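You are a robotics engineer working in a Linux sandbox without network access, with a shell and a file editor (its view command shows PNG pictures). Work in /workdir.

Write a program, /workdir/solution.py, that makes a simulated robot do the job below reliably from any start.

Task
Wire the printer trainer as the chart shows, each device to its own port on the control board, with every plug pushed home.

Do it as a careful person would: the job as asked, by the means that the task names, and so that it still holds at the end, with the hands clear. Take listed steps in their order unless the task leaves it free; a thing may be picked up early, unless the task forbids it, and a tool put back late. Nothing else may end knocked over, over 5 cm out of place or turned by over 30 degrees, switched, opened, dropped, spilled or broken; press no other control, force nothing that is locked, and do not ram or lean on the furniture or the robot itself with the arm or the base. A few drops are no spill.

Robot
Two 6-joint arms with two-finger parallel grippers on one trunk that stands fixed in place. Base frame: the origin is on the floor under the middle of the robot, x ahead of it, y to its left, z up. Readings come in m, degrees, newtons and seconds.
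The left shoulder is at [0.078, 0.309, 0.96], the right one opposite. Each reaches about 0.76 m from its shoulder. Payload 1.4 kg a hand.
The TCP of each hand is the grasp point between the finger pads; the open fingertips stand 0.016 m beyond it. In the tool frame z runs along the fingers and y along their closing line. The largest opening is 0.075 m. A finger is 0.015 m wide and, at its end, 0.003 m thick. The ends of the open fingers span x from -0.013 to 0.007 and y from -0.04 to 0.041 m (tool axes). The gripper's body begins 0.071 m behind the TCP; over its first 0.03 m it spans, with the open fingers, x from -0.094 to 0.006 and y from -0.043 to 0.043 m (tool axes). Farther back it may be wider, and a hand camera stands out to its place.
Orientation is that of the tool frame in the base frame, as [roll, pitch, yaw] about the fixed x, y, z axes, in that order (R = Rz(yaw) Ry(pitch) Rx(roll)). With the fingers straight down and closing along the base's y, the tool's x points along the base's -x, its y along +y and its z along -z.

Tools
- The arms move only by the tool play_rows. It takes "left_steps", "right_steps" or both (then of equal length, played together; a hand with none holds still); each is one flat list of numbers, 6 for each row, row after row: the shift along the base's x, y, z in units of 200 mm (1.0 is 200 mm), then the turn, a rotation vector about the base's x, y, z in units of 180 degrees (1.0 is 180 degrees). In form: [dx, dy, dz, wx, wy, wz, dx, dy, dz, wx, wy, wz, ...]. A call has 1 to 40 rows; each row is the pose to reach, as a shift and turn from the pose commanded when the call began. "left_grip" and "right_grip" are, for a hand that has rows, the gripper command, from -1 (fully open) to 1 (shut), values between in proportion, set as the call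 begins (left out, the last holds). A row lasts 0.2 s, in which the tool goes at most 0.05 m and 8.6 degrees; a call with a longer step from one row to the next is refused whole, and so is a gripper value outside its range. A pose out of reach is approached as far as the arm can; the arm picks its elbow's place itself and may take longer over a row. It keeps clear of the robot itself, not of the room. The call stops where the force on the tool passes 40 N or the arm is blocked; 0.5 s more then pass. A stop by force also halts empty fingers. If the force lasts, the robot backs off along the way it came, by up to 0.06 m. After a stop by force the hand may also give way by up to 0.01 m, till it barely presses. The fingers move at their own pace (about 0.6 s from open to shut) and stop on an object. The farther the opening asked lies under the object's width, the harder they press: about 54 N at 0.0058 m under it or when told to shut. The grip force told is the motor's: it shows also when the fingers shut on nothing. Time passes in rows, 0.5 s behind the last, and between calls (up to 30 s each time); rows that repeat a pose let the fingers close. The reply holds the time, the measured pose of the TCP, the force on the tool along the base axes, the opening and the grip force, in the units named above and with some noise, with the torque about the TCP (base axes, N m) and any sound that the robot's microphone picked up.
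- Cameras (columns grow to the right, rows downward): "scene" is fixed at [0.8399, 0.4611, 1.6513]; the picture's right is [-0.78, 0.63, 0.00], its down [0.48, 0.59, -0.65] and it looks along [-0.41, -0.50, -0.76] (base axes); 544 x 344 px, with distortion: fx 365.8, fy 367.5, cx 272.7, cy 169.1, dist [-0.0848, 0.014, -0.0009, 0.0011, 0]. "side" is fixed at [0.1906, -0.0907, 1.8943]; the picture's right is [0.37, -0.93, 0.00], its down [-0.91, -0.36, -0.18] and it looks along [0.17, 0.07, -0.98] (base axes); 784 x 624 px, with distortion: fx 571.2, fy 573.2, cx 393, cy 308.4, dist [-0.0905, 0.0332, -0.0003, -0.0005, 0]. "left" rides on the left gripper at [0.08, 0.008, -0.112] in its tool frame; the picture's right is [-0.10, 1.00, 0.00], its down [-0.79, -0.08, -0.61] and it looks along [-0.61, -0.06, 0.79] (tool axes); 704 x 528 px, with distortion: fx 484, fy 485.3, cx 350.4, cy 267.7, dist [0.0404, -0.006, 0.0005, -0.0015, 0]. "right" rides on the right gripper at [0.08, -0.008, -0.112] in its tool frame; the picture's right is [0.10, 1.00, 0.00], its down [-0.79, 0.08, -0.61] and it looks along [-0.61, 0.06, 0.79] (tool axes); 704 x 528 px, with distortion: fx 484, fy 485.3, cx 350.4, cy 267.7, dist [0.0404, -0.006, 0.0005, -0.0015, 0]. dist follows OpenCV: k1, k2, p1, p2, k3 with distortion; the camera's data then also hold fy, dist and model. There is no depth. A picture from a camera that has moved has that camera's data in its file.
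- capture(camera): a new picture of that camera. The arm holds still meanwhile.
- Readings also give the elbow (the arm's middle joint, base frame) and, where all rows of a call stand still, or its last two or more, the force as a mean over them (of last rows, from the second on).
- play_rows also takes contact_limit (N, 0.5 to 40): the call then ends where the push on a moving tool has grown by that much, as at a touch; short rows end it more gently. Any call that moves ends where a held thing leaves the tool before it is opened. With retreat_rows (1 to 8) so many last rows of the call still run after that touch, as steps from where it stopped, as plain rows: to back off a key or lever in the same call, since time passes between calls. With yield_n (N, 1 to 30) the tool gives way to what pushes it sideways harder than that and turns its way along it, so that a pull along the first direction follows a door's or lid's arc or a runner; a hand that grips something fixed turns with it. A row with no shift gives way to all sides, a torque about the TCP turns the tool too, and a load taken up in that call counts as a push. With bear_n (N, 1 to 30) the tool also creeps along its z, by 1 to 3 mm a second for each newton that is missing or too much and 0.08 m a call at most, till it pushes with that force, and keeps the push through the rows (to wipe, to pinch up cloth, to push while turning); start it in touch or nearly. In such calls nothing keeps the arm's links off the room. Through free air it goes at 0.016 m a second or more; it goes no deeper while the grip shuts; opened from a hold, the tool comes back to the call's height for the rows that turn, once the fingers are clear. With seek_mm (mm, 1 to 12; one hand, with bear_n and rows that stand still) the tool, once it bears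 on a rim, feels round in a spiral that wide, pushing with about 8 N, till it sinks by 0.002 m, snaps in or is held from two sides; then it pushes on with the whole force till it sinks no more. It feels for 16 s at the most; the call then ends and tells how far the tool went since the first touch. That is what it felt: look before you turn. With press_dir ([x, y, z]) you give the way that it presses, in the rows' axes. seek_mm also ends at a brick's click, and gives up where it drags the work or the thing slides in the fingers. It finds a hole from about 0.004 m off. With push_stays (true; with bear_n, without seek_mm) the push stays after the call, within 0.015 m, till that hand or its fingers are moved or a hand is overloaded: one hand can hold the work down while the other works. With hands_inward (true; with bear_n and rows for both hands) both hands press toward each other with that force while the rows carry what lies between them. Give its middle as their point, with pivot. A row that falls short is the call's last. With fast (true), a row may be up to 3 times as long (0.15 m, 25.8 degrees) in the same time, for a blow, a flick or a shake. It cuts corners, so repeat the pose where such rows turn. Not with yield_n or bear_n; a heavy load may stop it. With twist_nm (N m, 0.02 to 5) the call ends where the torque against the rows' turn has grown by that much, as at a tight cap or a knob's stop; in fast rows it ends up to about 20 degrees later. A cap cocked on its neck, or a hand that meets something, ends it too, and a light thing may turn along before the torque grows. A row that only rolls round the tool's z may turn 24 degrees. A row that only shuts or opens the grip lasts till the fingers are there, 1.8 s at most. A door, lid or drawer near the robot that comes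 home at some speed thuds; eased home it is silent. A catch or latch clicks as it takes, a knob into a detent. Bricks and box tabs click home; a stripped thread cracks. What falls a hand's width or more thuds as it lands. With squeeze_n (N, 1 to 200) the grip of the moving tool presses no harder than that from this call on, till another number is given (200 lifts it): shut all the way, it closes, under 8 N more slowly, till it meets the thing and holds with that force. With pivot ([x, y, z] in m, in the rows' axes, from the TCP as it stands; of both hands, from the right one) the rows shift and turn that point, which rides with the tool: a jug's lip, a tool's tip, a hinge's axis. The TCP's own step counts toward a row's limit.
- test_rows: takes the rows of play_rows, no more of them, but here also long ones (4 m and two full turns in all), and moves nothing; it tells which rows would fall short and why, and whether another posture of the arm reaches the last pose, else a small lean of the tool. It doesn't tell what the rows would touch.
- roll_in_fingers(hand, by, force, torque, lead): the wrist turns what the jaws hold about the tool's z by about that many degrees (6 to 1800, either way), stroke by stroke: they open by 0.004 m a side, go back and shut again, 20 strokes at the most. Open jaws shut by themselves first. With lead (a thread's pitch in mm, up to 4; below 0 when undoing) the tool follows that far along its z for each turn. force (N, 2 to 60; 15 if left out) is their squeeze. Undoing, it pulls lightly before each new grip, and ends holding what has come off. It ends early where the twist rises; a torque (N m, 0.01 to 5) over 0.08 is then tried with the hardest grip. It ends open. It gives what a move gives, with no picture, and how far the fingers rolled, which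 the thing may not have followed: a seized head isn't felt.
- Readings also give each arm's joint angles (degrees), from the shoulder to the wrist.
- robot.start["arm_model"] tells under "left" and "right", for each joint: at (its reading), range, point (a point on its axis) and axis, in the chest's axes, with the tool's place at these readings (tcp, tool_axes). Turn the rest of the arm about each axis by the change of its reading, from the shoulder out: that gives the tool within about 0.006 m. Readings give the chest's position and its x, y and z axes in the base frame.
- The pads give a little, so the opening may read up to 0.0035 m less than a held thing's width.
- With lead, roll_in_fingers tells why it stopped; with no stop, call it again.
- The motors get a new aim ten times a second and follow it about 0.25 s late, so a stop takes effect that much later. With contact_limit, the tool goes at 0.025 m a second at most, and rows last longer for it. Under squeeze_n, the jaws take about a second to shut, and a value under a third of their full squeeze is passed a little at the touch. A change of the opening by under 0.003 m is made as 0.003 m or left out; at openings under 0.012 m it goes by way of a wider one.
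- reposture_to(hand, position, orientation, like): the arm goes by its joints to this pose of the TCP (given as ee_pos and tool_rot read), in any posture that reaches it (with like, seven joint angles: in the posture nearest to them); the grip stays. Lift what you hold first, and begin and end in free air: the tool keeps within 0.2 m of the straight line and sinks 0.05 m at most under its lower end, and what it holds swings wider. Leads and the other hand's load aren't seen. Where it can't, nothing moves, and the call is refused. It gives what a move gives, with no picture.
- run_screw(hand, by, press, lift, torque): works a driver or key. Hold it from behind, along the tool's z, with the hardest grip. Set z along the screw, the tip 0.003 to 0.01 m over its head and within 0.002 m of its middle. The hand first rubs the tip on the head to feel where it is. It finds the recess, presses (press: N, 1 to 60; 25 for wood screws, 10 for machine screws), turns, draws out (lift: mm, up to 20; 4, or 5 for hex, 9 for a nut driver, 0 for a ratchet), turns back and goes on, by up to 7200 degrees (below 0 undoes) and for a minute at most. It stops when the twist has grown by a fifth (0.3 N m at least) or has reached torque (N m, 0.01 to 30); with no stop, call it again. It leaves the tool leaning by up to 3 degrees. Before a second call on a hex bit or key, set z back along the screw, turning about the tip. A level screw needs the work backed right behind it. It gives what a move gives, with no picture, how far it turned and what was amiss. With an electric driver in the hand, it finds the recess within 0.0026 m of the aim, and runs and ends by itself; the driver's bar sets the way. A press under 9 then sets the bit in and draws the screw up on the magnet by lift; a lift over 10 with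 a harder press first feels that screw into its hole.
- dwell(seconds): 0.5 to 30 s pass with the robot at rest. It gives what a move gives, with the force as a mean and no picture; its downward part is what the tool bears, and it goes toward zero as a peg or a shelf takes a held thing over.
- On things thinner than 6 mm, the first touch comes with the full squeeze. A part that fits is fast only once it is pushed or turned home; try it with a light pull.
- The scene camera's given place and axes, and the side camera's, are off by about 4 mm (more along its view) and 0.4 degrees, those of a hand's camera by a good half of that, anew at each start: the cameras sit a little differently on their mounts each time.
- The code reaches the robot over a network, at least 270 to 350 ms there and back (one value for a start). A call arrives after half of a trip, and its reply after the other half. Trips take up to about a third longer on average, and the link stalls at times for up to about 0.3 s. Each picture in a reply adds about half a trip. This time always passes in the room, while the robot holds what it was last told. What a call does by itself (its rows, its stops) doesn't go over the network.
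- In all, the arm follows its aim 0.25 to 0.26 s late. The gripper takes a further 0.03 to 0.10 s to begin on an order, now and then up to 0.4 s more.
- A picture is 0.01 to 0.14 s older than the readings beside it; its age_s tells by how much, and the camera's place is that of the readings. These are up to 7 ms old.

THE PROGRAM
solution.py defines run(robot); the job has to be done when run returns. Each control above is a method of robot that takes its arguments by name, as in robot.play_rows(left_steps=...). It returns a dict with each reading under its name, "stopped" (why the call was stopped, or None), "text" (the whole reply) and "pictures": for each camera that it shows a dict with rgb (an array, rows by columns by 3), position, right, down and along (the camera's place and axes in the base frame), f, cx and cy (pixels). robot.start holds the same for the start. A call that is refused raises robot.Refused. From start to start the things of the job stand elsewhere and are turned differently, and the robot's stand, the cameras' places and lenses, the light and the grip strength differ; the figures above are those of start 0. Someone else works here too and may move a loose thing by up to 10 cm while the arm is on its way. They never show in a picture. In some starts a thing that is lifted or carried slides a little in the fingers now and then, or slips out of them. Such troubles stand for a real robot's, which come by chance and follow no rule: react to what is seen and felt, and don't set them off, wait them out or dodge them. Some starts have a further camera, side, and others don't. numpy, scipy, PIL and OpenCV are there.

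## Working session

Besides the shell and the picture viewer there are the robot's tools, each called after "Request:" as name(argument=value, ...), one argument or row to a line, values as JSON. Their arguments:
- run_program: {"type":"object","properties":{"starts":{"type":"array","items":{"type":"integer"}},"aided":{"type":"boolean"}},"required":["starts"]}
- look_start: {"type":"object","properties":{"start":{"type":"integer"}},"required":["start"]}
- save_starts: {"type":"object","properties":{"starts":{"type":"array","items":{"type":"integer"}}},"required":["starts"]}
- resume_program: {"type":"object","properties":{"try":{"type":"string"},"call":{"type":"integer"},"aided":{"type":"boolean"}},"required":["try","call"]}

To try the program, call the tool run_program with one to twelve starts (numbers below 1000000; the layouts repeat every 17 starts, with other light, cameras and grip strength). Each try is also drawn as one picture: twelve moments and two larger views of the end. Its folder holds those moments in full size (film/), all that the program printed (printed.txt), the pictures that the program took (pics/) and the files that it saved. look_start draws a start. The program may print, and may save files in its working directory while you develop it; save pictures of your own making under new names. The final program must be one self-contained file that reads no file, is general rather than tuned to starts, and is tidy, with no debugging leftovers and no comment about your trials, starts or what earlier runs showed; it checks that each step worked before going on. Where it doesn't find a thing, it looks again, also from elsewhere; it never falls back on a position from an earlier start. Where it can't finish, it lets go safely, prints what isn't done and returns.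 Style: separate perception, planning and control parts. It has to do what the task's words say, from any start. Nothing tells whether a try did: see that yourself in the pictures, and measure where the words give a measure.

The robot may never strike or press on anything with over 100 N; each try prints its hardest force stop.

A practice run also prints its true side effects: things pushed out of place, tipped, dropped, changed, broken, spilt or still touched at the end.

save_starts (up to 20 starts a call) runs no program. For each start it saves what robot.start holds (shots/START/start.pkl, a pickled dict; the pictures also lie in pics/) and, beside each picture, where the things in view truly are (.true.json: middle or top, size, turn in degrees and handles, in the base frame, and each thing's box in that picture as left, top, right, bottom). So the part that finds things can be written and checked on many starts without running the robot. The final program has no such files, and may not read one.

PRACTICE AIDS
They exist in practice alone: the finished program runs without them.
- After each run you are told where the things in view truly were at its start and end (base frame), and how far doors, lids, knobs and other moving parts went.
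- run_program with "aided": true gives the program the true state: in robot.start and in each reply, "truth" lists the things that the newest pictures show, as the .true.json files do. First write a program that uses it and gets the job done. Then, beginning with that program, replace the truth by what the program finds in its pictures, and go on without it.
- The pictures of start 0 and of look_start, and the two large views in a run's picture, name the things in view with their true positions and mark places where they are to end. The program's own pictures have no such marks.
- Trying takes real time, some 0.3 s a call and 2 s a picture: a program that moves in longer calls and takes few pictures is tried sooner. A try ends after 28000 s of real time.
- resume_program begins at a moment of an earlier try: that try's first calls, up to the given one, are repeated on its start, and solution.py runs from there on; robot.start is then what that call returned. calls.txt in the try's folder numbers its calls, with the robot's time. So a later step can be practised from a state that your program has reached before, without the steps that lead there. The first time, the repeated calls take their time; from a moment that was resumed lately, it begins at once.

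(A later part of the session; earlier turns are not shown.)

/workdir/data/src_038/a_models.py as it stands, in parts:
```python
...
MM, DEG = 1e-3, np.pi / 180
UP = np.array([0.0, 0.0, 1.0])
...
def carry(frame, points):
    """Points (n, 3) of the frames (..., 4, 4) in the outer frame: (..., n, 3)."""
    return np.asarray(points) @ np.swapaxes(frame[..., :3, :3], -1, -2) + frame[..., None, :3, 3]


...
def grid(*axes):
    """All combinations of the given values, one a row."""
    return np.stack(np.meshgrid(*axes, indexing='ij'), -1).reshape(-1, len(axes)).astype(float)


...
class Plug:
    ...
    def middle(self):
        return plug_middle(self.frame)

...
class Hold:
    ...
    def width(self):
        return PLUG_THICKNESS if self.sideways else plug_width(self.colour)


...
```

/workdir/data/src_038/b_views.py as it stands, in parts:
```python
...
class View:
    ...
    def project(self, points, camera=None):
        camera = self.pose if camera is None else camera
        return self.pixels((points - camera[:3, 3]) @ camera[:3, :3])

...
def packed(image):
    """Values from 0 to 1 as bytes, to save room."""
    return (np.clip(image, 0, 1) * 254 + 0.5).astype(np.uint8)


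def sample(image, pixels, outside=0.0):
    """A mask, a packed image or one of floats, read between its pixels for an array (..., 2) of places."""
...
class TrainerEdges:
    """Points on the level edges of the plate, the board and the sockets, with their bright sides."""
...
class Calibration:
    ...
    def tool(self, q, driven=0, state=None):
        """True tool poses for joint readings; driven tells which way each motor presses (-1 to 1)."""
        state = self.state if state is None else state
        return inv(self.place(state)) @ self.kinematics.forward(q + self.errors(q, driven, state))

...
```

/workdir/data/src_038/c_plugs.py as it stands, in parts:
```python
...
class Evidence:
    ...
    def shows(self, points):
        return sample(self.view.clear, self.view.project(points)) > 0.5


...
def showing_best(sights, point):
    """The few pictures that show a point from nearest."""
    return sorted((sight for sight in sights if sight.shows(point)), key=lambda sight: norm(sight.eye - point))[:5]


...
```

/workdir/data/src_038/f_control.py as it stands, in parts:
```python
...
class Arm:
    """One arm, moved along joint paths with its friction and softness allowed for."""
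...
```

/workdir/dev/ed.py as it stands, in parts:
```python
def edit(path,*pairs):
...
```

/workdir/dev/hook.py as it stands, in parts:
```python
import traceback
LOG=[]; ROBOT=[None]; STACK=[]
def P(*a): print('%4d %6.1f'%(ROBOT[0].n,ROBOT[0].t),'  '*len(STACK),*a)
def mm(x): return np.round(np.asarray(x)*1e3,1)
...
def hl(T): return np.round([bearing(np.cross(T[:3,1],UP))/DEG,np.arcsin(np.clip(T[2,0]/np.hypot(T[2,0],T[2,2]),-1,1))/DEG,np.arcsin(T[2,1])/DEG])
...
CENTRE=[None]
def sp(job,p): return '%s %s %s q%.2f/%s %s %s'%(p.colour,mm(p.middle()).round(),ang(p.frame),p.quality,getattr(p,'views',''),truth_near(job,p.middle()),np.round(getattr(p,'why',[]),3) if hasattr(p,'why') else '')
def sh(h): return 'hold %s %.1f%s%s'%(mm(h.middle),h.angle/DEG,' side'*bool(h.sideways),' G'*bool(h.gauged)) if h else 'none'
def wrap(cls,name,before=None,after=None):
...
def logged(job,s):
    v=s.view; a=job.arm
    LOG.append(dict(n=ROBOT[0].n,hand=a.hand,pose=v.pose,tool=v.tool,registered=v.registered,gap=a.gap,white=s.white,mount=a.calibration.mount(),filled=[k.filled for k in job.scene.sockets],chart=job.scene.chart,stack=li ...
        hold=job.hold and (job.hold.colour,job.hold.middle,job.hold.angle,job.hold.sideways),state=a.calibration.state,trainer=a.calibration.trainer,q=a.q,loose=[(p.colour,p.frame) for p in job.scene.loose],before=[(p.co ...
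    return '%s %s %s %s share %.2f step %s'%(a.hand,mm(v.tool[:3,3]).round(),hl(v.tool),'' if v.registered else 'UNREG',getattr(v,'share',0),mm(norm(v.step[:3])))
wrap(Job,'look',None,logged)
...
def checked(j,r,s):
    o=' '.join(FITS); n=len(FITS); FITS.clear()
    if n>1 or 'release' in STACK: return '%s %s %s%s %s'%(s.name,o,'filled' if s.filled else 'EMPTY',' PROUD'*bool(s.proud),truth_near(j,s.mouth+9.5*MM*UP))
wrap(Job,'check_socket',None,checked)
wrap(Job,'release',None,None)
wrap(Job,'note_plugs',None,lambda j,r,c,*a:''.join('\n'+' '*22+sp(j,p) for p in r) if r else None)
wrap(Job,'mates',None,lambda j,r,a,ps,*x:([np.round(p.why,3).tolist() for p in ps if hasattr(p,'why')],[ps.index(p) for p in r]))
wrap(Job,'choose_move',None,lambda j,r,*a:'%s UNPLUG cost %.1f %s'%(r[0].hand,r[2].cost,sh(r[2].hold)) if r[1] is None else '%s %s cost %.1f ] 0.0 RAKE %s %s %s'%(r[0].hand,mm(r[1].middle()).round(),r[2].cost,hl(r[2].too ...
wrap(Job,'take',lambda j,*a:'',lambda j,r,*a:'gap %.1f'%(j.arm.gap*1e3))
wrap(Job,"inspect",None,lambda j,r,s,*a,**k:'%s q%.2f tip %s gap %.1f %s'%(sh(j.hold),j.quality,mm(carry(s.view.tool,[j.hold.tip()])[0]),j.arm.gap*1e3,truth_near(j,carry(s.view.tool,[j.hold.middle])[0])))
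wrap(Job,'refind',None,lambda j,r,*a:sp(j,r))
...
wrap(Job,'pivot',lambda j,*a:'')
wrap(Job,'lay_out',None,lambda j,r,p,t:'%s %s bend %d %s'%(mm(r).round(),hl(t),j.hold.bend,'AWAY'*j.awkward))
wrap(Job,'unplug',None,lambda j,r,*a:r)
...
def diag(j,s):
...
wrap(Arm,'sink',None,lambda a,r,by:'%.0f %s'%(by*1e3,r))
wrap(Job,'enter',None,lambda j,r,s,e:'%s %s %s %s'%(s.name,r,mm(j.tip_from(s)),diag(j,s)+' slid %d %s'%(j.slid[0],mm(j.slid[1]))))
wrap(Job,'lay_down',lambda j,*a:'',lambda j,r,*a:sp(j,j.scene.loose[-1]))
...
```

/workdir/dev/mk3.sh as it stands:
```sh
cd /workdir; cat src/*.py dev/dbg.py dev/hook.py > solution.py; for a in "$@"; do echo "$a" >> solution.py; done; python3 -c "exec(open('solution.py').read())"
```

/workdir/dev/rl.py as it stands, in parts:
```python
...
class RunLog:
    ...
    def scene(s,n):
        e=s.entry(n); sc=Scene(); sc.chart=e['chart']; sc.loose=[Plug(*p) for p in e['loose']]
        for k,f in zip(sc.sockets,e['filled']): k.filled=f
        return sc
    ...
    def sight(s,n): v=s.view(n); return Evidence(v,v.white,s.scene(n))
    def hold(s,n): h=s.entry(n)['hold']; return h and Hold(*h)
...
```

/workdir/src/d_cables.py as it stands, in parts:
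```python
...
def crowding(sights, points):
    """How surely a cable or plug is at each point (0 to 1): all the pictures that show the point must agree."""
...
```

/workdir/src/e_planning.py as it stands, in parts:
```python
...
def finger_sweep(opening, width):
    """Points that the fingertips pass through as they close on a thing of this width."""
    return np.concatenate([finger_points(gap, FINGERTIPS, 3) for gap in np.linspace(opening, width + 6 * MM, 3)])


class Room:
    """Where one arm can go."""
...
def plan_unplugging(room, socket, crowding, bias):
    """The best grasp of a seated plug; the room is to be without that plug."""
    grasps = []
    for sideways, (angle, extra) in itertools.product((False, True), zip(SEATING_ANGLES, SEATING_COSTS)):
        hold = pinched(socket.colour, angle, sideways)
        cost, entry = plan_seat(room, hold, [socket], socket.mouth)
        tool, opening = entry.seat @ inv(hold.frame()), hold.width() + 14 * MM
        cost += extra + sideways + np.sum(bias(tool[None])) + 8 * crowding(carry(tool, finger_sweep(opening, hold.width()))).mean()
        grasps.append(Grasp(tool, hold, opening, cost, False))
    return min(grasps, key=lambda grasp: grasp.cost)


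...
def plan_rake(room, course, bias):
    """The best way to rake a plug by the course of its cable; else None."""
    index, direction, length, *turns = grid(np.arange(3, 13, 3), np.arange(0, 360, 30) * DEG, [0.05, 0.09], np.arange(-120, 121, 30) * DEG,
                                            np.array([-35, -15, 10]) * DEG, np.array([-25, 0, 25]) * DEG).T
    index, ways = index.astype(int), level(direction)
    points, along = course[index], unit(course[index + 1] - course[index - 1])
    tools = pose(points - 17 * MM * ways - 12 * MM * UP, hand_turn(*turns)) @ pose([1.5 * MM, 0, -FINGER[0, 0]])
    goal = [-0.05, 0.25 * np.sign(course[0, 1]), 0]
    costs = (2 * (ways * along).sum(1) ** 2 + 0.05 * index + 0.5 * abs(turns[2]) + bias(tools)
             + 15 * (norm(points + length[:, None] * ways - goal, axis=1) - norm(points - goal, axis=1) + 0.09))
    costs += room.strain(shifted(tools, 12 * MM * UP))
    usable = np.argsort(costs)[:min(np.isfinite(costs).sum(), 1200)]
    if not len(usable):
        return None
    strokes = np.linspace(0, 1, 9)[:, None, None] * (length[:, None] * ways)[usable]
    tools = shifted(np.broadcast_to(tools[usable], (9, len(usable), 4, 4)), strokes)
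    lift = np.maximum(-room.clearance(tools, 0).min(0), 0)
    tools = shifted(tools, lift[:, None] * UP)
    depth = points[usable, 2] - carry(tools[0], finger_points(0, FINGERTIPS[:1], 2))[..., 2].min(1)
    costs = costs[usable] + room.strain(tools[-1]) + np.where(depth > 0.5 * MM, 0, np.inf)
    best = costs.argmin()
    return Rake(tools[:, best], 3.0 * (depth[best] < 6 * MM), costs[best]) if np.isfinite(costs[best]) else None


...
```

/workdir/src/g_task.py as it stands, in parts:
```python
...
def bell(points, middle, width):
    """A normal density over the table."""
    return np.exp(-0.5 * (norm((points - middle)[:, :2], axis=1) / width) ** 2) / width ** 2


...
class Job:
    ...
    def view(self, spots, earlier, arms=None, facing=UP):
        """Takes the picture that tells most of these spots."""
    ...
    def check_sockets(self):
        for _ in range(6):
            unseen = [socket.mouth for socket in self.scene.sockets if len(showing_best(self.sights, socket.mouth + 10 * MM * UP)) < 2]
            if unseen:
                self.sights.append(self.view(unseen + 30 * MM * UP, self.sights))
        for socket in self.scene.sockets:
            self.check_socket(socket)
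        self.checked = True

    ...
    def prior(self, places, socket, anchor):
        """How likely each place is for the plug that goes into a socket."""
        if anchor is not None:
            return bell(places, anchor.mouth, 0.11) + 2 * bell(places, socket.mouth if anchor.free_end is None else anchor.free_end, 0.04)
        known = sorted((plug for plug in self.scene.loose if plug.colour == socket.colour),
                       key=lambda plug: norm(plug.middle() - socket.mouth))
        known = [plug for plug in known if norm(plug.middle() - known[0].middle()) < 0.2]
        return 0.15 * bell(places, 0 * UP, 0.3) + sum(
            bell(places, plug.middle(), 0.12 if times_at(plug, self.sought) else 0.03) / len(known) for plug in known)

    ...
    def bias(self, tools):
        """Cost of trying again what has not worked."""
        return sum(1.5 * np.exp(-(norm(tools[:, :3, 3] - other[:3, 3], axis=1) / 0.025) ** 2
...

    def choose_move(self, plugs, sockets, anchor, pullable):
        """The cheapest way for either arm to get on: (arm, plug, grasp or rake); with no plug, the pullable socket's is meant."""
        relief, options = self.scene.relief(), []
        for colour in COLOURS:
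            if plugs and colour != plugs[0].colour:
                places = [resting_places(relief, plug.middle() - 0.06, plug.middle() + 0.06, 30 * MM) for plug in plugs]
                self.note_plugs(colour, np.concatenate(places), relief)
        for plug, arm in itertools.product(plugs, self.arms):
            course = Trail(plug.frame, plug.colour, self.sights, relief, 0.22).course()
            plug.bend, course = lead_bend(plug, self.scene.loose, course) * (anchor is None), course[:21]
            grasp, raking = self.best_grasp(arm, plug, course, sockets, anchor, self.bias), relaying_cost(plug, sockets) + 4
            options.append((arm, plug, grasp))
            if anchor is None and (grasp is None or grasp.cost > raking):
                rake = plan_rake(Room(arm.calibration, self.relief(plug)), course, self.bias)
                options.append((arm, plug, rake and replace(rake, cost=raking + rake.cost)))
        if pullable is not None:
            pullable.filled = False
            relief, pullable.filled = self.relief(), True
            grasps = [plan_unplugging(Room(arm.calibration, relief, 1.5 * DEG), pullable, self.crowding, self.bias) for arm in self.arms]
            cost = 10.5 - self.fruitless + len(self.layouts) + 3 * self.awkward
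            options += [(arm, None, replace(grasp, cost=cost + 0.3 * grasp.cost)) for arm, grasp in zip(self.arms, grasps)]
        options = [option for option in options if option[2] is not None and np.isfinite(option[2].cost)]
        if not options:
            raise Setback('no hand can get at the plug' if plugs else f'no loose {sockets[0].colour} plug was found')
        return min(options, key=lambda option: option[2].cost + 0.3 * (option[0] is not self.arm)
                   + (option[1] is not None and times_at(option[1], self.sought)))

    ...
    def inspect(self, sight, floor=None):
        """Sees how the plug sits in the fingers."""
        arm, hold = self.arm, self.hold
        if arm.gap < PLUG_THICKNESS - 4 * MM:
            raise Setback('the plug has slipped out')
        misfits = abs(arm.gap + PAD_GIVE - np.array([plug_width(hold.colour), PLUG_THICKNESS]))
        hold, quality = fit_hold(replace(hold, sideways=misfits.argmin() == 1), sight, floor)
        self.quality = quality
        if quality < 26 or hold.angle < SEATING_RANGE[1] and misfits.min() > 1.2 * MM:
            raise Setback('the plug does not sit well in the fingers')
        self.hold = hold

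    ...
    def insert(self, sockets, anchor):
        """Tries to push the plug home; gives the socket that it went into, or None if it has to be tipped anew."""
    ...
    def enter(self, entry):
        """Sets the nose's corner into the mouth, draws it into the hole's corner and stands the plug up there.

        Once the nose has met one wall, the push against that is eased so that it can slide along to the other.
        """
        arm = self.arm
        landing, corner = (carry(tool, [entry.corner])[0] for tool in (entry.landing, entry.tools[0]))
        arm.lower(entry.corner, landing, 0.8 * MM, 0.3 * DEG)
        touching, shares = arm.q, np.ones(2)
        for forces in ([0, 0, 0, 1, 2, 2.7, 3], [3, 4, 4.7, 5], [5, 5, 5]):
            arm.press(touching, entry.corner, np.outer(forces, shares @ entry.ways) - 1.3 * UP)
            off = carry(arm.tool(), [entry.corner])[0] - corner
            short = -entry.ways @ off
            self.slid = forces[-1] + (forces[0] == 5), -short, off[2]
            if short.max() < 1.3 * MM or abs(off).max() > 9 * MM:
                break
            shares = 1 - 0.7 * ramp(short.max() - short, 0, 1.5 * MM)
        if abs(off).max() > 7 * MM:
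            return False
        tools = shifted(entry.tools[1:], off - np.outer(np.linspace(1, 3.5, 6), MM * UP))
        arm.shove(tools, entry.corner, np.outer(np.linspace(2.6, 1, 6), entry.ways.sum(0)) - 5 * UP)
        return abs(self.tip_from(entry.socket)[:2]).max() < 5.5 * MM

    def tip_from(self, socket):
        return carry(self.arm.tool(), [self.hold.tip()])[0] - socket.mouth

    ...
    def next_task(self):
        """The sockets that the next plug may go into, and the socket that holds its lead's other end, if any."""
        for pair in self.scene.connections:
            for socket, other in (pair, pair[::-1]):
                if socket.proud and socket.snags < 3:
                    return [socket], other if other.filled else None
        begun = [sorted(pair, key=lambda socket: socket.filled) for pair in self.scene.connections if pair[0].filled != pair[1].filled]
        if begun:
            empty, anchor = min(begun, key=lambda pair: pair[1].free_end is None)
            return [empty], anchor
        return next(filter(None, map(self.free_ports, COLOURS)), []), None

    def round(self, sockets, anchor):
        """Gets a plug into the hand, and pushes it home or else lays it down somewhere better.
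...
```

```bash
cd /workdir && cat src/d_cables.py src/f_control.py
```

```text
# ---------------------------------------------------------------------------------------- cables

class Trail:
    """The likely courses of a cable from a plug's tail, followed step by step through the pictures."""
    STEP = 8 * MM

    def __init__(self, frame, colour, sights, relief, length, width=300):
        generator = np.random.default_rng(0)
        self.points, self.ways = [plug_tail(frame)[None]], [-frame[None, :3, 2]]
        self.scores, self.parents = [np.zeros(1)], [np.zeros(1, int)]
        for _ in range(round(length / self.STEP)):
            parents = np.resize(np.arange(len(self.points[-1])), 14 * width)
            bends = generator.normal(0, 0.22, (len(parents), 3))
            before = self.ways[-1][parents]
            ways = unit(before + np.cross(bends, before))
            both = self.points[-1][parents, None] + ways[:, None] * [[self.STEP / 2], [self.STEP]]
            votes = np.array([sight.read(colour, sight.local(both))[..., 0].mean(1) for sight in sights])
            height = relief.clearance(both[:, 1])
            scores = (self.scores[-1][parents] + (0.25 * votes + 0.5 * np.minimum(votes, 0)).sum(0)
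                      - 3 * (1 - (ways * before).sum(1)) - ramp(height, 0, -6 * MM) - 0.04 * ramp(height, 4 * MM, 10 * MM))
            order = np.argsort(-scores)
            cells = np.c_[np.round(both[order, 1] / (3 * MM)), np.round(ways[order] * 2)] @ 512.0 ** np.arange(6)
            kept = order[np.sort(np.unique(cells, return_index=True)[1])[:width]]
            for history, new in zip((self.points, self.ways, self.scores, self.parents), (both[:, 1], ways, scores, parents)):
                history.append(new[kept])

    def course(self, step=-1, index=0):
        points = []
        for i in range(step % len(self.points), -1, -1):
            points.append(self.points[i][index])
            index = self.parents[i][index]
        return np.array(points[::-1])

    def joined(self, other):
        """The best course of a lead's length that runs from this plug to the other: its score and points."""
        best, course, count = -np.inf, None, round(CABLE_LENGTH / self.STEP)
        for i in range(2, len(self.points), 3):
            for j in range(max(count - i - 3, 0), min(count - i + 4, len(other.points))):
                apart = cdist(self.points[i], other.points[j], 'sqeuclidean') / (5 * MM) ** 2
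                scores = (self.scores[i][:, None] + other.scores[j] - apart - 4 * (1 + self.ways[i] @ other.ways[j].T)
                          - 0.5 * (i + j - count) ** 2)
                if scores.max() > best:
                    a, b = np.unravel_index(scores.argmax(), scores.shape)
                    best, course = scores.max(), np.r_[self.course(i, a), other.course(j, b)[-2::-1]]
        return best, course


def crowding(sights, points):
    """How surely a cable or plug is at each point (0 to 1): all the pictures that show the point must agree."""
    worst, count = np.ones(points.shape[:-1]), np.zeros(points.shape[:-1])
    for sight in sights:
        pixels = sight.view.project(points)
        shown = sample(sight.view.clear, pixels) > 0.5
        worst = np.minimum(worst, np.where(shown, sample(sight.clutter(), pixels), 1))
        count += shown
    return worst * np.minimum(count, 2) ** 2 / 4


def abreast(plug, other):
    """Whether two plugs lie side by side on the table, as the ends of an untouched lead do."""
    apart = other.middle() - plug.middle()
    return (20 * MM < norm(apart) < 60 * MM and abs(apart @ plug.frame[:3, 2]) < 20 * MM
            and plug.frame[:3, 2] @ other.frame[:3, 2] > 0.85 and max(plug.middle()[2], other.middle()[2]) < 14 * MM)


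def lead_bend(plug, others, course):
    """On which side of a plug's nose its lead bends back (1 is right, -1 is left); 0 unless it lies in a plain U."""
    ends = [other.middle() for other in others if other.colour == plug.colour and abreast(plug, other)]
    if plug.middle()[2] < 10 * MM and norm(course[-1] - plug.middle()) < 0.16:
        ends.append(course[-1])
    return np.sign((ends[0] - plug.middle()) @ np.cross(plug.frame[:3, 2], UP)) if ends else 0


def mate_odds(socket, plugs, before, sights, relief):
    """Log odds of each loose plug being the other end of the lead in the socket.

    Its cable should run to the socket and to no other plug.  It should lie where that end was left, and
    not where a plug lay before.
    """
    root = Trail(seated(socket), socket.colour, sights, relief, 0.25)
    trails = [Trail(plug.frame, plug.colour, sights, relief, 0.25) for plug in plugs]
    odds = []
    for plug, trail in zip(plugs, trails):
        link = root.joined(trail)[0]
        rival = max([trail.joined(other)[0] for other in trails if other is not trail], default=0)
        paired = max(ramp(rival, 0, 12), any(abreast(plug, other) for other in plugs))
        odds.append(8 * ramp(link, -8, 8) - 5 * paired - 2 * ramp(norm(plug.middle() - socket.mouth), 0.16, 0.26))
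        plug.why = (max(link, -99), paired)
        if socket.free_end is not None:
            moved = min([norm(plug.middle() - other.middle()) for other in before], default=1)
            odds[-1] += 6 * ramp(moved, 4 * MM, 20 * MM) + 4 * ramp(norm(plug.middle() - socket.free_end), 0.12, 0.04) - 4
            plug.why += (moved * 1e3, norm(plug.middle() - socket.free_end) * 1e3, odds[-1])
    return np.array(odds)


# ======================================================================================= CONTROL

STIFFNESS = np.array([80, 80, 80, 10, 10, 10.0])  # N m / rad
GEAR_SAG = np.array([0.05, 0.05, 0.03, 0.45, 0.45, 0.45]) * DEG  # per N m; the readings do not show it
FRICTION_LAG = np.array([0.35, 1.55, 0.9, 0.75, 0.95, 0.87]) * DEG
WRIST_LEVER, WRIST_RATE = 0.22, 190.0  # m from the fingertips; N / m there
FULL_OPENING = 75 * MM


class Arm:
    """One arm, moved along joint paths with its friction and softness allowed for."""

    def __init__(self, robot, hand):
        self.robot, self.hand = robot, hand
        self.kinematics = Kinematics(robot.start, hand)
        self.heard = ''
        self.read(robot.start)
        self.command, self.adrift = self.q.copy(), True  # adrift: the robot's own command may differ from it
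        self.lag = np.array([-FRICTION_LAG, FRICTION_LAG])
        self.blank = View(robot.start['pictures'][hand])
        self.mount = inv(self.kinematics.forward(self.q)) @ self.blank.pose
        self.blank.mask_hand(self.mount, LOOKING_GAP)
        self.calibration = None
        self.whites = []
        self.correction = np.zeros(6)

    def read(self, reply):
        turn = Rotation.from_euler('xyz', reply[self.hand + '_tool_rot'], degrees=True).as_matrix()
        joints = self.kinematics.posture(reply[self.hand + '_joint angles'])
        solved = self.kinematics.inverse(pose(reply[self.hand + '_ee_pos'], turn))
        self.q = (joints + solved) / 2 if abs(solved - joints).max() < 0.3 * DEG else joints
        self.gap = reply[self.hand + '_finger_gap']
        self.force = np.array(reply[self.hand + '_ft_force'])
        self.heard += str(reply.get('heard', ''))

    def driven(self):
        return np.clip((self.command - self.q) / (0.6 * FRICTION_LAG), -1, 1)

    def sagged(self):
        """The joints' readings less what the gears give under the hand's push."""
        lead = self.command - self.q
        return self.q - GEAR_SAG * STIFFNESS * (lead - np.clip(lead, *self.lag))

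    def tool(self):
        return nudged(self.calibration.tool(self.sagged(), self.driven()), self.correction)

    def posture(self, tool):
        q = self.calibration.posture(nudged(tool, -self.correction), margin=0)
        if np.isnan(q).any():
            raise Setback('a pose is out of reach')
        return q

    def capture(self):
        reply = self.robot.capture(camera=self.hand)
        self.heard += str(reply.get('heard', ''))
        view = View(reply['pictures'][self.hand])
        self.q = self.kinematics.inverse(view.pose @ inv(self.mount))
        return view

    def look(self, scene, hold=None):
        """Takes a picture, learns from it where the hand truly is, and gives its evidence."""
        view, mount = self.capture(), self.calibration.mount()
        view.mask_hand(mount, self.gap)
        clear = view.clear
        if hold is not None:
            view.clear = clear & ~view.outline([Plug(hold.colour, hold.frame()).solid()], mount, 10)
        view.registered = self.calibration.update(view, self.sagged(), self.driven(), TrainerEdges(scene))
        view.clear, view.tool = clear, view.pose @ inv(self.calibration.mount())
        self.correction = offset(view.tool, self.calibration.tool(self.sagged(), self.driven()))
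        white = plate_white(view) if view.registered else None
        if white is not None:
            self.whites.append(white)
        return Evidence(view, np.median(self.whites, 0) if self.whites else np.percentile(view.rgb, 95, (0, 1)), scene)

    def play(self, commands, opening=None, hold=0, **options):
        """Sends joint commands as rows."""
        low, high = self.kinematics.limits
        rows = [self.command]
        for goal in np.clip(np.reshape(commands, (-1, 6)), low + 0.3 * DEG, high - 0.3 * DEG):
            step = offset(*self.kinematics.forward(np.array([goal, rows[-1]])))
            count = 1 + int(max(norm(step[:3]) / 0.046, norm(step[3:]) / 0.14, abs(goal - rows[-1]).max() / 0.2))
            rows += list(np.linspace(rows[-1], goal, count + 1)[1:])
        rows = np.array(rows[1:] + rows[-1:] * hold)
        if opening is not None:
            options[self.hand + '_grip'] = float(np.clip(1 - 2 * opening / FULL_OPENING, -1, 1))
        for part in np.array_split(rows, (len(rows) - 1) // 40 + 1):
            steps = offset(self.kinematics.forward(part), self.kinematics.forward(self.command))
            options[self.hand + '_steps'] = (steps / np.repeat([0.2, np.pi], 3)).ravel().tolist()
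            reply = self.robot.play_rows(**options)
            self.read(reply)
            self.command = part[-1]
            if reply['stopped'] or any('out of reach' in key for key in reply):
                self.command, self.adrift = self.q.copy(), True
                raise Setback(f'the {self.hand} arm was stopped')

    def with_lag(self, path):
        """Commands that lead each joint by its friction, and the way each joint ends up moving."""
        commands, at, way = [], self.q, np.zeros(6)
        for q in path:
            moves = abs(q - at) > 0.12 * DEG
            way, at = np.where(moves, np.sign(q - at), way), np.where(moves, q, at)
            commands.append(at + np.where(way > 0, self.lag[1], self.lag[0]) * abs(way))
        return np.array(commands), way

    def follow(self, path, hold=2, **options):
        """Moves along joint postures through free air, and notes the lag that each joint showed."""
        start = self.q
        commands, way = self.with_lag(path)
        self.play(commands, hold=hold, **options)
        lag = self.command - self.q
        if hold and abs(lag).max() > 7 * DEG:
            self.command, self.adrift = self.q.copy(), True
            self.restate()
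            raise Setback(f'the {self.hand} arm is held back')
        if self.adrift:
            return self.restate()
        for j in np.flatnonzero((hold > 0) & (way != 0) & (abs(self.q - start) > 0.4 * DEG)):
            self.lag[int(way[j] > 0), j] = way[j] * np.clip(way[j] * lag[j], 0.4 * FRICTION_LAG[j], 1.8 * FRICTION_LAG[j])

    def restate(self):
        """Gives the robot the command as a pose, where rows only ever tell changes."""
        tool = self.kinematics.forward(self.command)
        try:
            self.read(self.robot.reposture_to(
                hand=self.hand, position=tool[:3, 3].tolist(), like=self.kinematics.readings(self.command).tolist(),
                orientation=Rotation.from_matrix(tool[:3, :3]).as_euler('xyz', degrees=True).tolist()))
            self.adrift = False
        except self.robot.Refused:
            pass  # it is tried again after the next move

    def travel(self, relief, goal, height, **options):
        """Moves over everything to a posture or a tool pose; friction alone can stop a move, so it tries twice."""
        self.correction = np.zeros(6)
        goal, room = goal if goal.ndim == 1 else self.posture(goal), Room(self.calibration, relief)
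        with suppress(Setback):
            return self.follow(plan_path(room, self.q, goal, height, self.gap), **options)
        self.follow(plan_path(room, self.q, goal, height, self.gap), **options)

    def line(self, goal, step=8 * MM, **options):
        """Moves the tool straight to a pose, by this much a row."""
        start = self.tool()
        change = offset(goal, start)
        count = 1 + int(max(norm(change[:3]) / step, norm(change[3:]) / (6 * step)))
        self.follow(self.posture(nudged(start, np.outer(np.arange(1, count + 1) / count, change))), **options)

    def rise(self, by, step=8 * MM, **options):
        """Lifts the hand straight up, however it has to tilt for that."""
        count = 1 + int(by / step)
        start = (self.kinematics.forward(self.q) @ pose(PINCH))[:3, 3]
        places = start + np.outer(np.arange(1, count + 1) / count, by * UP)
        self.follow(bent(self.kinematics, np.tile(self.q, (count, 1)), places), **options)

    def relax(self):
        """Takes the lead out of the command, so that no joint creeps on."""
        self.play(self.q + 0.3 * np.clip(self.command - self.q, -FRICTION_LAG, FRICTION_LAG))

    def landing(self, point, place):
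        """Turns of the shoulder and the two wrist joints that bring a point of the tool to a place."""
        q = self.q.copy()
        for _ in range(3):
            at = carry(nudged(self.calibration.tool(q, self.driven()), self.correction), [point])[0]
            q[[1, 3, 4]] += np.linalg.solve(self.kinematics.jacobian(q, point)[:3, [1, 3, 4]], place - at)
        return q - self.q

    def line_up(self, point, place, tolerance):
        """Trims the wrist until a dip of the shoulder alone lands a point of the tool on a place.

        The big joints stick and jump by millimetres; the wrist's short levers make finer steps.
        """
        for _ in range(3):
            change = self.landing(point, place) * [0, 0, 0, 1, 1, 0]
            change *= abs(change) * WRIST_LEVER > tolerance
            if not change.any():
                break
            way, goal = np.sign(change), self.q + change
            lead = np.where(way > 0, self.lag[1], self.lag[0]) * abs(way)
            rest = np.where(way != 0, goal + 0.4 * lead, self.command)
            self.play([np.where(way != 0, goal + lead, rest)] * 4 + [rest])
            for j in np.flatnonzero(way):
                self.lag[int(way[j] > 0), j] += 0.6 * np.clip(goal[j] - self.q[j], -0.3 * DEG, 0.3 * DEG)

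    def lower(self, point, place, tolerance, beyond=0.0):
        """Brings a point of the tool exactly down on a place a few millimetres below it, aiming beyond by an angle."""
        self.line_up(point, place, tolerance)
        command = self.command.copy()
        command[1] = self.q[1] + self.lag[1, 1]
        for _ in range(3):
            dip = self.landing(point, place)[1]
            if dip + beyond / 3 < 0.15 * DEG:
                break
            command[1] += dip + beyond
            self.play(np.linspace(self.command, command, 4)[1:], hold=2)

    def leads(self, q, point, forces):
        """How far the command must lead postures for a point of the tool to push with these forces."""
        forces = np.asarray(forces) @ self.calibration.place()[:3, :3].T
        return (forces[..., None, :] @ self.kinematics.jacobian(q, point)[..., :3, :])[..., 0, :] * (1 / STIFFNESS + GEAR_SAG)

    def shove(self, tools, point, forces):
        """Moves through tool poses while a point of the tool pushes with a force, or one for each."""
        postures, sag = self.posture(tools), self.q - self.sagged()
        self.play(self.with_lag(postures + sag)[0] - sag + self.leads(postures, point, forces), hold=2)

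    def sink(self, by):
        """Aims straight down by this much; tells whether something bore the hand well short of that."""
        tools = shifted(np.tile(self.tool(), (6, 1, 1)), np.outer(np.arange(1, 7) / 6, -by * UP))
        self.shove(tools, PINCH, 0 * UP)
        return self.tool()[2, 3] - tools[-1, 2, 3] > 6 * MM

    def unload(self):
        """Stops pushing."""
        with suppress(Setback):
            self.play(self.q)

    def jaws(self, opening, squeeze=200, hold=3):
        self.play([], opening=opening, hold=hold, squeeze_n=squeeze)

    def press(self, q, point, forces):
        """Makes a point of the tool push with one force after the other, from where it was at posture q.

        The shoulder keeps the point down where the other joints, in giving way, would lift it.
        """
        leads, climbs = self.leads(q, point, forces), self.kinematics.jacobian(q, point)[2]
        rises = (leads - np.clip(leads, *self.lag) * [1, 0, 1, 1, 1, 1]) @ climbs
        leads[:, 1] += self.lag[1, 1] - np.maximum(rises + 3.5 * MM, 0) / climbs[1]
        self.play(q + leads, hold=1)

    def hears(self, sound):
        """Whether the sound has been heard since it was last asked for."""
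        heard, self.heard = sound in self.heard, self.heard.replace(sound, '')
        return heard
```

```bash
cd /workdir && sed -n 1,40p src/a_models.py && sed -n 245,282p src/b_views.py && sed -n 322,348p src/c_plugs.py && cat dev/ed.py && awk 'length>130 {print FILENAME": "FNR": "length}' src/*.py
```

```text
"""Wires the printer trainer: every lead joins a device to its own port, as the chart shows.

Each plug is picked up as it lies, tipped in the fingers against an edge of the trainer until it
points along them, and pushed into its socket until it snaps.

Parts: models, perception, planning, control, task.  Lengths are in m, angles in rad.  Unless said
otherwise, poses are in the trainer's frame: origin on the table under the middle of its plate, x away
from the robot, y to the left, z up.
"""
import copy
import itertools
from contextlib import suppress
from dataclasses import dataclass, replace
from functools import cached_property

import cv2
import numpy as np
from numpy.linalg import inv, norm
from scipy.spatial.distance import cdist
from scipy.spatial.transform import Rotation

MM, DEG = 1e-3, np.pi / 180
UP = np.array([0.0, 0.0, 1.0])


class Setback(Exception):
    """A step did not come off as planned."""


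# ======================================================================================== MODELS
# ---------------------------------------------------------------------------------------- geometry

def rotation(vector):
    """Rotation matrices of rotation vectors (..., 3)."""
    vector = np.asarray(vector, float)
    return Rotation.from_rotvec(vector.reshape(-1, 3)).as_matrix().reshape(vector.shape + (3,))


def about(axis, angle):
    """Rotation matrices about the axis 0, 1 or 2."""
        within = ((q > low + margin) & (q < high - margin)).all(-1) & (q[..., 2] > LEAST_ELBOW + margin / 2 - 2 * DEG)
        return np.where(within[..., None], q, np.nan)

    def update(self, view, q, driven, edges):
        """Sets the view's pose, from the trainer's edges as far as they show, and learns from it."""
        def predict(state):
            states = state + np.eye(29, 28, -1) * 1e-6
            cameras = self.tool(q, driven, states) @ self.mount(states)
            return cameras[0], offset(cameras[1:], cameras[0]).T / 1e-6

        expected, slope = predict(self.state)
        noise = slope[:, :6] @ slope[:, :6].T * (0.07 * DEG) ** 2
        spread = slope @ self.spread @ slope.T + noise
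        view.pose = expected
        wide = spread + np.diag(np.repeat([3.5 * MM, 0.5 * DEG], 3) ** 2)  # with what a load may add
        if self.pictures < 3:
            camera, information, share = edges.fit(view, edges.search(view, expected), expected, spread, (8, 6, 4, 3, 2, 2))
        else:
            camera, information, share = edges.fit(view, expected, expected, spread, (7, 4, 3, 2, 2))
            if 0 < share < 0.65:
                other = edges.fit(view, edges.scatter(view, expected, wide), expected, wide, (5, 3, 2, 2))
                if other[2] > share + 0.08:
                    camera, information, share = other
        step = offset(camera, expected)
        view.share, view.step = share, step
        if share < (0.5 if self.pictures < 4 else 0.35) or step @ inv(wide) @ step > 40:
            return False
        view.pose = camera
        noise = noise + (wide - spread) * (step @ inv(spread) @ step > 60)
        before, predicted = self.state, expected
        for _ in range(3):
            total = slope @ self.spread @ slope.T + noise + inv(information + np.eye(6))
            gain = self.spread @ slope.T @ inv(total)
            self.state = before + gain @ (offset(camera, predicted) + slope @ (self.state - before))
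            predicted, slope = predict(self.state)
        self.spread = self.spread - gain @ total @ gain.T
        self.pictures += 1
        return True
    votes = ((2 * ramp(radii, 1.5 * MM, 6 * MM) - 1) * (radii < 16 * MM) - [0, 0.25]).max(1)
    return np.clip(votes, np.where(local[:, 2] > values[:, 3], 0, -1), 1 - 0.8 * values[:, 2]) * sample(sight.view.clear, pixels)


def showing_best(sights, point):
    """The few pictures that show a point from nearest."""
    return sorted((sight for sight in sights if sight.shows(point)), key=lambda sight: norm(sight.eye - point))[:5]


def find_plugs(colour, sights, points, relief, most):
    """Loose plugs of a colour with their bodies near some of the points, the surest first."""
    prior = -0.25 * ramp(relief.clearance(points), 7 * MM, 30 * MM)
    plugs, votes = [], sum(blob_votes(sight, colour, points) for sight in sights)
    for _ in range(most + 3):
        best = (votes + prior).argmax()
        if (votes + prior)[best] < 0.6 or len(plugs) == most:
            break
        showing = showing_best(sights, points[best])
        plug = fit_plug(colour, points[best], showing, relief)
        plug.total = (votes + prior)[best]; plug.views = len(showing)
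        prior[norm(points - points[best], axis=1) < 10 * MM] = -9
        if plug.quality > 0.5 * len(showing) ** 0.8 and (within(plug.middle(), PLATE, -10 * MM)
                                                          or relief.clearance(plug.middle()) > max(plug.middle()[2] - 1 * MM, 0)):
            plugs.append(plug)
            prior[norm(points - plug.middle(), axis=1) < 10 * MM] = -9
            sights = [sight.without([plug]) for sight in sights]
            votes = sum(blob_votes(sight, colour, points) for sight in sights)
def edit(path,*pairs):
    path='/workdir/'+path; s=open(path).read()
    for a,b in zip(pairs[::2],pairs[1::2]):
        if isinstance(a,tuple):
            i=s.index(a[0]); j=s.index(a[1],i+1) if a[1] else len(s); s=s[:i]+b+s[j:]
        else:
            assert s.count(a)==1,(path,s.count(a),a); s=s.replace(a,b)
    open(path,'w').write(s)
src/b_views.py: 154: 137
src/c_plugs.py: 140: 137
src/c_plugs.py: 316: 133
src/c_plugs.py: 445: 134
src/e_planning.py: 411: 131
src/e_planning.py: 434: 139
src/g_task.py: 138: 135
src/g_task.py: 187: 138
src/g_task.py: 255: 137
src/g_task.py: 598: 135
```

```bash
cd /workdir && cat dev/sum.py | head -60; cat dev/t50.py
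```

```text
import sys,re,glob
# one line a round
for name in sys.argv[1:]:
  for f in sorted(glob.glob('/workdir/runs/'+(name.replace('_','_start') if '_' in name else name+'_start*')+'/out.txt'),key=lambda f:int(re.search(r'start(\d+)',f)[1])):
    print('##',f.split('/')[-2]); cur=''; n=0; t=0; looks=0
    for l in open(f):
        m=re.match(r' *(\d+) +([\d.]+) +(.*)',l)
        if not m:
            if '>>' in l: cur+=' STOP'
            elif l.startswith(('Not done','All plugs','Stopped','Traceback')) or 'Error' in l: cur+='\n'+l.strip()[:100]
            continue
        n,t,s=int(m[1]),float(m[2]),m[3]
        if s.startswith('round ='):
            if cur: print(cur)
            k=re.findall(r"'([^']+)'",s); cur='%d %s'%(n,k[0].replace('port ','p').replace(' MOTOR','M')+'+'*(len(k)>1)); looks=0
        elif s.startswith('look'): looks+=1
        elif s.startswith('choose_move') and 'UNPLUG' in s: cur+=' v%d %s UNPLUG'%(looks,s.split('-> ')[1][0].upper())
        elif s.startswith('lay_out ->'): cur+=' LO%s%s'%(s.split('[')[1].split(']')[0].replace('.','').split()[1],'away'*('AWAY' in s)+'?'*('bend 0' in s))
        elif s.startswith('choose_move'):
            g=re.search(r'-> (\w)\w+ \[(.*?)\] cost ([\d.]+).*\] (-?\d+)\.\d( side)?',s); cur+=' v%d %s[%s] c%.0f t%s%s%s'%(looks,g[1].upper(),' '.join(g[2].replace('.','').split()),float(g[3]),g[4],'s'*bool(g[5]),' CABLE'*('CABLE' in s)+' RAKE'*('RAKE' in s))
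        elif s.startswith('inspect'):
            a=re.search(r'\] (-?\d+)\.\d( side)?',s); last=a[1]+'s'*bool(a[2])
            if cur.endswith('>'): cur+=last
        elif s.startswith('pivot'): cur+=' P'
        elif s.startswith('feel'): cur+=('t' if float(s.split('[')[1].split(']')[0].split()[2])>25 else 'l')+last+('?' if 'missed' in s else '')+'>'
        elif s.startswith('gauge'): cur+=' g%s'%re.search(r'\] (-?\d+)\.\d',s)[1]
        elif s.startswith('sweep'): cur+=' sw'
        elif s.startswith('enter'): cur+=' e' if 'True' in s else ' E!'
        elif s.startswith('insert ->'): cur+=' =%s'%s.split('SEATED ')[1].replace('port ','p').replace(' MOTOR','M')
        elif s.startswith('lay_down ->'): cur+=' lay'
        elif s.startswith('HEARD') and ('pop' in s or 'thud' in s or 'crack' in s): cur+=' %s@%d'%(s[6:].upper(),n)
        elif s.startswith('!!') and 'was stopped' not in s: cur+=' !'+s[3:].replace('the plug ','').replace('the ','')[:38]
        elif s.startswith('check_sockets ->'): cur+=' chk%d'%s.count('*')
        elif s.startswith('end'): cur+='\n%d %.0f %s'%(n,t,s)
    print(cur)
import re,glob,numpy as np,sys
rows=[]
for f in sorted(glob.glob('runs/03[468]_start*/out.txt')):
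    nm=f.split('/')[1].replace('_start','_'); st=0; hold=''
    for l in open(f):
        m=re.match(r' *(\d+) +([\d.]+) +(.*)',l)
        if m: n,s=int(m[1]),m[3]
        else: s=l.strip()
        if s.startswith('inspect ->') or s.startswith('gauge ->'): hold=s
        if s.startswith('round ='):
            if st==1 and 'anchor None' not in s: st=2; col=s; found=None
            else: st=0
        if s.startswith('choose_move') and st==0: unp='UNPLUG' in s
        if s.startswith('lay_out ->'):
            st=1; v=[float(x) for x in re.findall(r'-?\d+',s.replace('.',' '))]; lo=(n,v,'side' in hold,'AWAY' in s,unp,float(re.search(r'\] (-?[\d.]+)',hold)[1]))
        if st==2 and s.startswith('choose_move'):
            st=0; n0,v,side,away,u,th=lo
            if 'UNPLUG' in s: r=None; c=np.nan
            else:
                w=[float(x) for x in re.findall(r'-?\d+\.?\d*',s)]; r=w[:3]; c=w[3]
            rows.append((nm,n0,v[:2],v[3],v[6],side,away,u,th,r,c,re.findall(r"'(.*?)'",col)[0]))
            unp='UNPLUG' in s
import pickle; pickle.dump(rows,open('data/lo.pkl','wb'))
from collections import defaultdict
G=defaultdict(list)
for r in rows:
    h=int(round(r[3]/90))%4*90
    G[(r[5],h,r[4],r[6])].append(r)
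for k in sorted(G):
    print('side',k[0],'heading',k[1],'bend',k[2],'away',k[3],'n',len(G[k]))
    print('   ',' '.join(('%d,%d'%(r[9][0]-r[2][0],r[9][1]-r[2][1]) if r[9] else 'X'+('b' if r[11] in('X MOTOR','Y MOTOR','Z MOTOR','EXTRUDER') else 'c'))+('u' if r[7] else '') for r in G[k]))
```

```bash
cd /workdir && grep -h -E "Error|Refused|Stopped, as" runs/03[0-8]_start*/out.txt | sort | uniq -c; for f in src/b_views.py:154 src/c_plugs.py:140 src/c_plugs.py:316 src/c_plugs.py:445; do sed -n "$(( ${f#*:} - 1 )),$(( ${f#*:} + 1 ))p" ${f%:*}; echo ---; done; awk 'length>120' src/*.py | wc -l
```

```text
     68     if time.time()-T0>LIMIT: raise RuntimeError('time limit')
     68 RuntimeError: time limit
      1 Stopped, as the right arm was stopped.
     11 TypeError: The numpy boolean negative, the `-` operator, is not supported, use the `~` operator or the logical_not function instead.
            steps = np.r_[steps, np.repeat(steps, 100, 0) + width * random.standard_normal((3000, 6))]
            u, v = np.clip((pixels + np.tensordot(steps @ root, slope, 1)) / 2 + 0.5, 0, np.array(layers.shape[:0:-1]) - 1).astype(int).T
            scores = layers[layer_of(normals)[:, None], v, u].sum(0) - 0.5 * (steps ** 2).sum(1)
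---
            points = carry(frames, grid([0], ys, [height]))
            votes = sum(sample(cv2.GaussianBlur(s.colours[colour] * s.view.clear, (0, 0), blur), s.view.project(points)) for s in sights)
            total = total + np.sqrt(np.maximum(votes @ weights, 0))
---
    """Whether a patch of the colour, as thick as a plug's body, shows at each point."""
    thickness = [cv2.distanceTransform(((sight.colours[colour] > packed(level)) & sight.view.clear).astype(np.uint8), cv2.DIST_L2, 3)
                 for level in (0.55, 0.15)]
---

    seeds = grid(np.arange(-16, 16.1, 0.4) * MM, np.array([-1, 0, 1]) * MM - hold.middle[1], np.arange(-9, 115, 3) * DEG - hold.angle)
    scores, fits = score(seeds), []
---
75
```

```bash
cd /workdir && python3 - <<'E'
import sys; sys.path.insert(0,'dev')
from ed import edit
edit('src/b_views.py',"        view.share, view.step = share, step\n","",
"""            u, v = np.clip((pixels + np.tensordot(steps @ root, slope, 1)) / 2 + 0.5, 0, np.array(layers.shape[:0:-1]) - 1).astype(int).T
""","""            moved = pixels + np.tensordot(steps @ root, slope, 1)
            u, v = np.clip(moved / 2 + 0.5, 0, np.array(layers.shape[:0:-1]) - 1).astype(int).T
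""")
edit('src/c_plugs.py',"        plug.total = (votes + prior)[best]; plug.views = len(showing)\n","",
"""            votes = sum(sample(cv2.GaussianBlur(s.colours[colour] * s.view.clear, (0, 0), blur), s.view.project(points)) for s in sights)
""","""            votes = sum(sample(cv2.GaussianBlur(sight.colours[colour] * sight.view.clear, (0, 0), blur),
                               sight.view.project(points)) for sight in sights)
""",
"""    thickness = [cv2.distanceTransform(((sight.colours[colour] > packed(level)) & sight.view.clear).astype(np.uint8), cv2.DIST_L2, 3)
                 for level in (0.55, 0.15)]
""","""    patches = [(sight.colours[colour] > packed(least)) & sight.view.clear for least in (0.55, 0.15)]
    thickness = [cv2.distanceTransform(patch.astype(np.uint8), cv2.DIST_L2, 3) for patch in patches]
""",
"""    seeds = grid(np.arange(-16, 16.1, 0.4) * MM, np.array([-1, 0, 1]) * MM - hold.middle[1], np.arange(-9, 115, 3) * DEG - hold.angle)
""","""    seeds = grid(np.arange(-16, 16.1, 0.4) * MM, np.array([-1, 0, 1]) * MM - hold.middle[1],
                 np.arange(-9, 115, 3) * DEG - hold.angle)
""")
edit('src/d_cables.py',"        plug.why = (max(link, -99), paired)\n","",
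"            plug.why += (moved * 1e3, norm(plug.middle() - socket.free_end) * 1e3, odds[-1])\n","")
edit('src/g_task.py',"        self.quality = quality\n","",
"            self.slid = forces[-1] + (forces[0] == 5), -short, off[2]\n","",
"""            unseen = [socket.mouth for socket in self.scene.sockets if len(showing_best(self.sights, socket.mouth + 10 * MM * UP)) < 2]
""","""            unseen = [socket.mouth for socket in self.scene.sockets
                      if len(showing_best(self.sights, socket.mouth + 10 * MM * UP)) < 2]
""",
"""            return bell(places, anchor.mouth, 0.11) + 2 * bell(places, socket.mouth if anchor.free_end is None else anchor.free_end, 0.04)
""","""            left = socket.mouth if anchor.free_end is None else anchor.free_end
            return bell(places, anchor.mouth, 0.11) + 2 * bell(places, left, 0.04)
""",
"""            grasps = [plan_unplugging(Room(arm.calibration, relief, 1.5 * DEG), pullable, self.crowding, self.bias) for arm in self.arms]
""","""            grasps = [plan_unplugging(Room(arm.calibration, relief, 1.5 * DEG), pullable, self.crowding, self.bias)
                      for arm in self.arms]
""",
"""        begun = [sorted(pair, key=lambda socket: socket.filled) for pair in self.scene.connections if pair[0].filled != pair[1].filled]
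""","""        begun = [sorted(pair, key=lambda socket: socket.filled) for pair in self.scene.connections
                 if pair[0].filled != pair[1].filled]
""")
edit('src/e_planning.py',
"""        cost += extra + sideways + np.sum(bias(tool[None])) + 8 * crowding(carry(tool, finger_sweep(opening, hold.width()))).mean()
""","""        cost += extra + sideways + np.sum(bias(tool[None]))
        cost += 8 * crowding(carry(tool, finger_sweep(opening, hold.width()))).mean()
""",
"""    index, direction, length, *turns = grid(np.arange(3, 13, 3), np.arange(0, 360, 30) * DEG, [0.05, 0.09], np.arange(-120, 121, 30) * DEG,
                                            np.array([-35, -15, 10]) * DEG, np.array([-25, 0, 25]) * DEG).T
""","""    index, direction, length, *turns = grid(
        np.arange(3, 13, 3), np.arange(0, 360, 30) * DEG, [0.05, 0.09],
        np.arange(-120, 121, 30) * DEG, np.array([-35, -15, 10]) * DEG, np.array([-25, 0, 25]) * DEG).T
""")
edit('src/a_models.py',('"""Wires the printer trainer','Parts: models'),'''"""Wires the printer trainer: every lead joins a device to its own port, as the chart shows.

Each plug is picked up as it lies, tipped in the fingers against an edge of the trainer until it
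points along them, and pushed into its socket until it snaps.  On the way to its port, a lead is
lifted so that its other end comes to lie on the bare table.  The hand's camera then checks that the
plug is home; one that stands proud is pulled out and seated again.

''')
edit('dev/hook.py',
"getattr(p,'views','')","''",
"""wrap(Job,'check_socket',None,checked)""","""wrap(Job,'check_socket',None,lambda j,r,s,*a:checked(j,r,s))""",
"""share %.2f step %s'%(a.hand,mm(v.tool[:3,3]).round(),hl(v.tool),'' if v.registered else 'UNREG',getattr(v,'share',0),mm(norm(v.step[:3])))""",
"""share %.2f step %s'%(a.hand,mm(v.tool[:3,3]).round(),hl(v.tool),'' if v.registered else 'UNREG',LAST['share'],mm(norm(a.correction[:3])))""",
"LOG=[]; ROBOT=[None]; STACK=[]","""LOG=[]; ROBOT=[None]; STACK=[]; LAST=dict(share=0,quality=0,odds=[],presses=[])
_efit=TrainerEdges.fit
def _efit2(*a,**k):
    r=_efit(*a,**k); LAST['share']=r[2]; return r
TrainerEdges.fit=_efit2
_fit_hold=fit_hold
def fit_hold(*a,**k):
    r=_fit_hold(*a,**k); LAST['quality']=r[1]; return r
_mate_odds=mate_odds
def mate_odds(*a,**k):
    r=_mate_odds(*a,**k); LAST['odds']=np.round(r,1).tolist(); return r
_press=Arm.press
def _press2(a,q,pt,F):
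    _press(a,q,pt,F); LAST['presses'].append(carry(a.tool(),[pt])[0])
Arm.press=_press2
def slid(e):
    p=LAST['presses']; off=p[-1]-carry(e.tools[0],[e.corner])[0]
    return ' slid %d %s%s'%((3,5,6)[min(len(p),3)-1],mm(e.ways@off),' FLIP'*(e.side!=(-1 if LAST['angle']>5*DEG else 1)))
def entering(j,e):
    LAST['presses']=[]; LAST['angle']=j.hold.angle; return e.socket.name""",
"""lambda j,r,a,ps,*x:([np.round(p.why,3).tolist() for p in ps if hasattr(p,'why')],[ps.index(p) for p in r]))""",
"""lambda j,r,a,ps,*x:(LAST.pop('odds',[]),[ps.index(p) for p in r]))""",
"sh(j.hold),j.quality,","sh(j.hold),LAST['quality'],",
"""lambda j,r,p,t:'%s %s bend %d %s'%(mm(r).round(),hl(t),j.hold.bend,'AWAY'*j.awkward))""",
"""lambda j,r,p,t:'%s %s bend %d %s%s'%(mm(r).round(),hl(t),j.hold.bend,'AWAY'*j.awkward,' WIDE'*j.wide))""",
"""wrap(Job,'enter',None,lambda j,r,s,e:'%s %s %s %s'%(s.name,r,mm(j.tip_from(s)),diag(j,s)+' slid %d %s'%(j.slid[0],mm(j.slid[1]))))""",
"""wrap(Job,'enter',entering,lambda j,r,e:'%s %s %s %s'%(e.socket.name,r,mm(j.tip_from(e.socket)),diag(j,e.socket)+slid(e)))""")
edit('dev/sum.py',"+'?'*('bend 0' in s))","+'?'*('bend 0' in s)+'W'*('WIDE' in s))",
"cur+=' e' if 'True' in s else ' E!'","cur+=(' e' if 'True' in s else ' E!')+'f'*('FLIP' in s)",
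"elif s.startswith('enter'):","elif s.startswith('enter ->'):")
E
grep -n "class TrainerEdges" -A3 src/b_views.py; sh dev/mk3.sh LIMIT=600 DIAG=False; cat dev/t53.py | head -30
```

```text
92:class TrainerEdges:
93-    """Points on the level edges of the plate, the board and the sockets, with their bright sides."""
94-
95-    def __init__(self, scene):
import sys; a=sys.argv[1:]; sys.argv=['x']
exec(open('/workdir/dev/t47.py').read().split("print('      '")[0])
import time
for n in (0,1,2,5,7,8,12,14):
    C=rooms(n); print('layout',n,CENTRES[n])
    for i in range(7):
        sc=Scene(); sc.chart=chart_frame(np.array([.19,0,0]))
        for s in sc.sockets[:2*i]: s.filled=True
        rel=sc.relief(); port,dev=sc.connections[i]; o=''
        takers=[Room(c,rel) for c in C.values() if np.isfinite(plan_tipping(Room(c,rel),pinched(port.colour,75*DEG,False),[dev],port.mouth)[0])]
        for h,c in C.items():
            room=Room(c,rel,1.5*DEG)
            for side in (False,True):
                t=time.process_time(); cost,e=plan_seat(room,pinched(port.colour,21*DEG,side),[port],port.mouth); t=time.process_time()-t
                if not np.isfinite(cost): o+=' %s%s -          '%(h[0],'s'*side); continue
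                try:
                    path,spot=plan_layout(room,c.posture(shifted(e.landing,5*MM*UP),margin=0),takers,dev,True,[],lambda p:0*p[...,0])
                    top=carry(c.tool(path[0]),[PINCH])[0]
                    o+=' %s%s %d %s top %s'%(h[0],'s'*side,e.side,np.round(spot[:2]*1e3).astype(int),np.round(top*1e3).astype(int))
                except Setback as s: o+=' %s FAIL'%h[0]
        print('  ',port.name,len(takers),o)
print(t)
```

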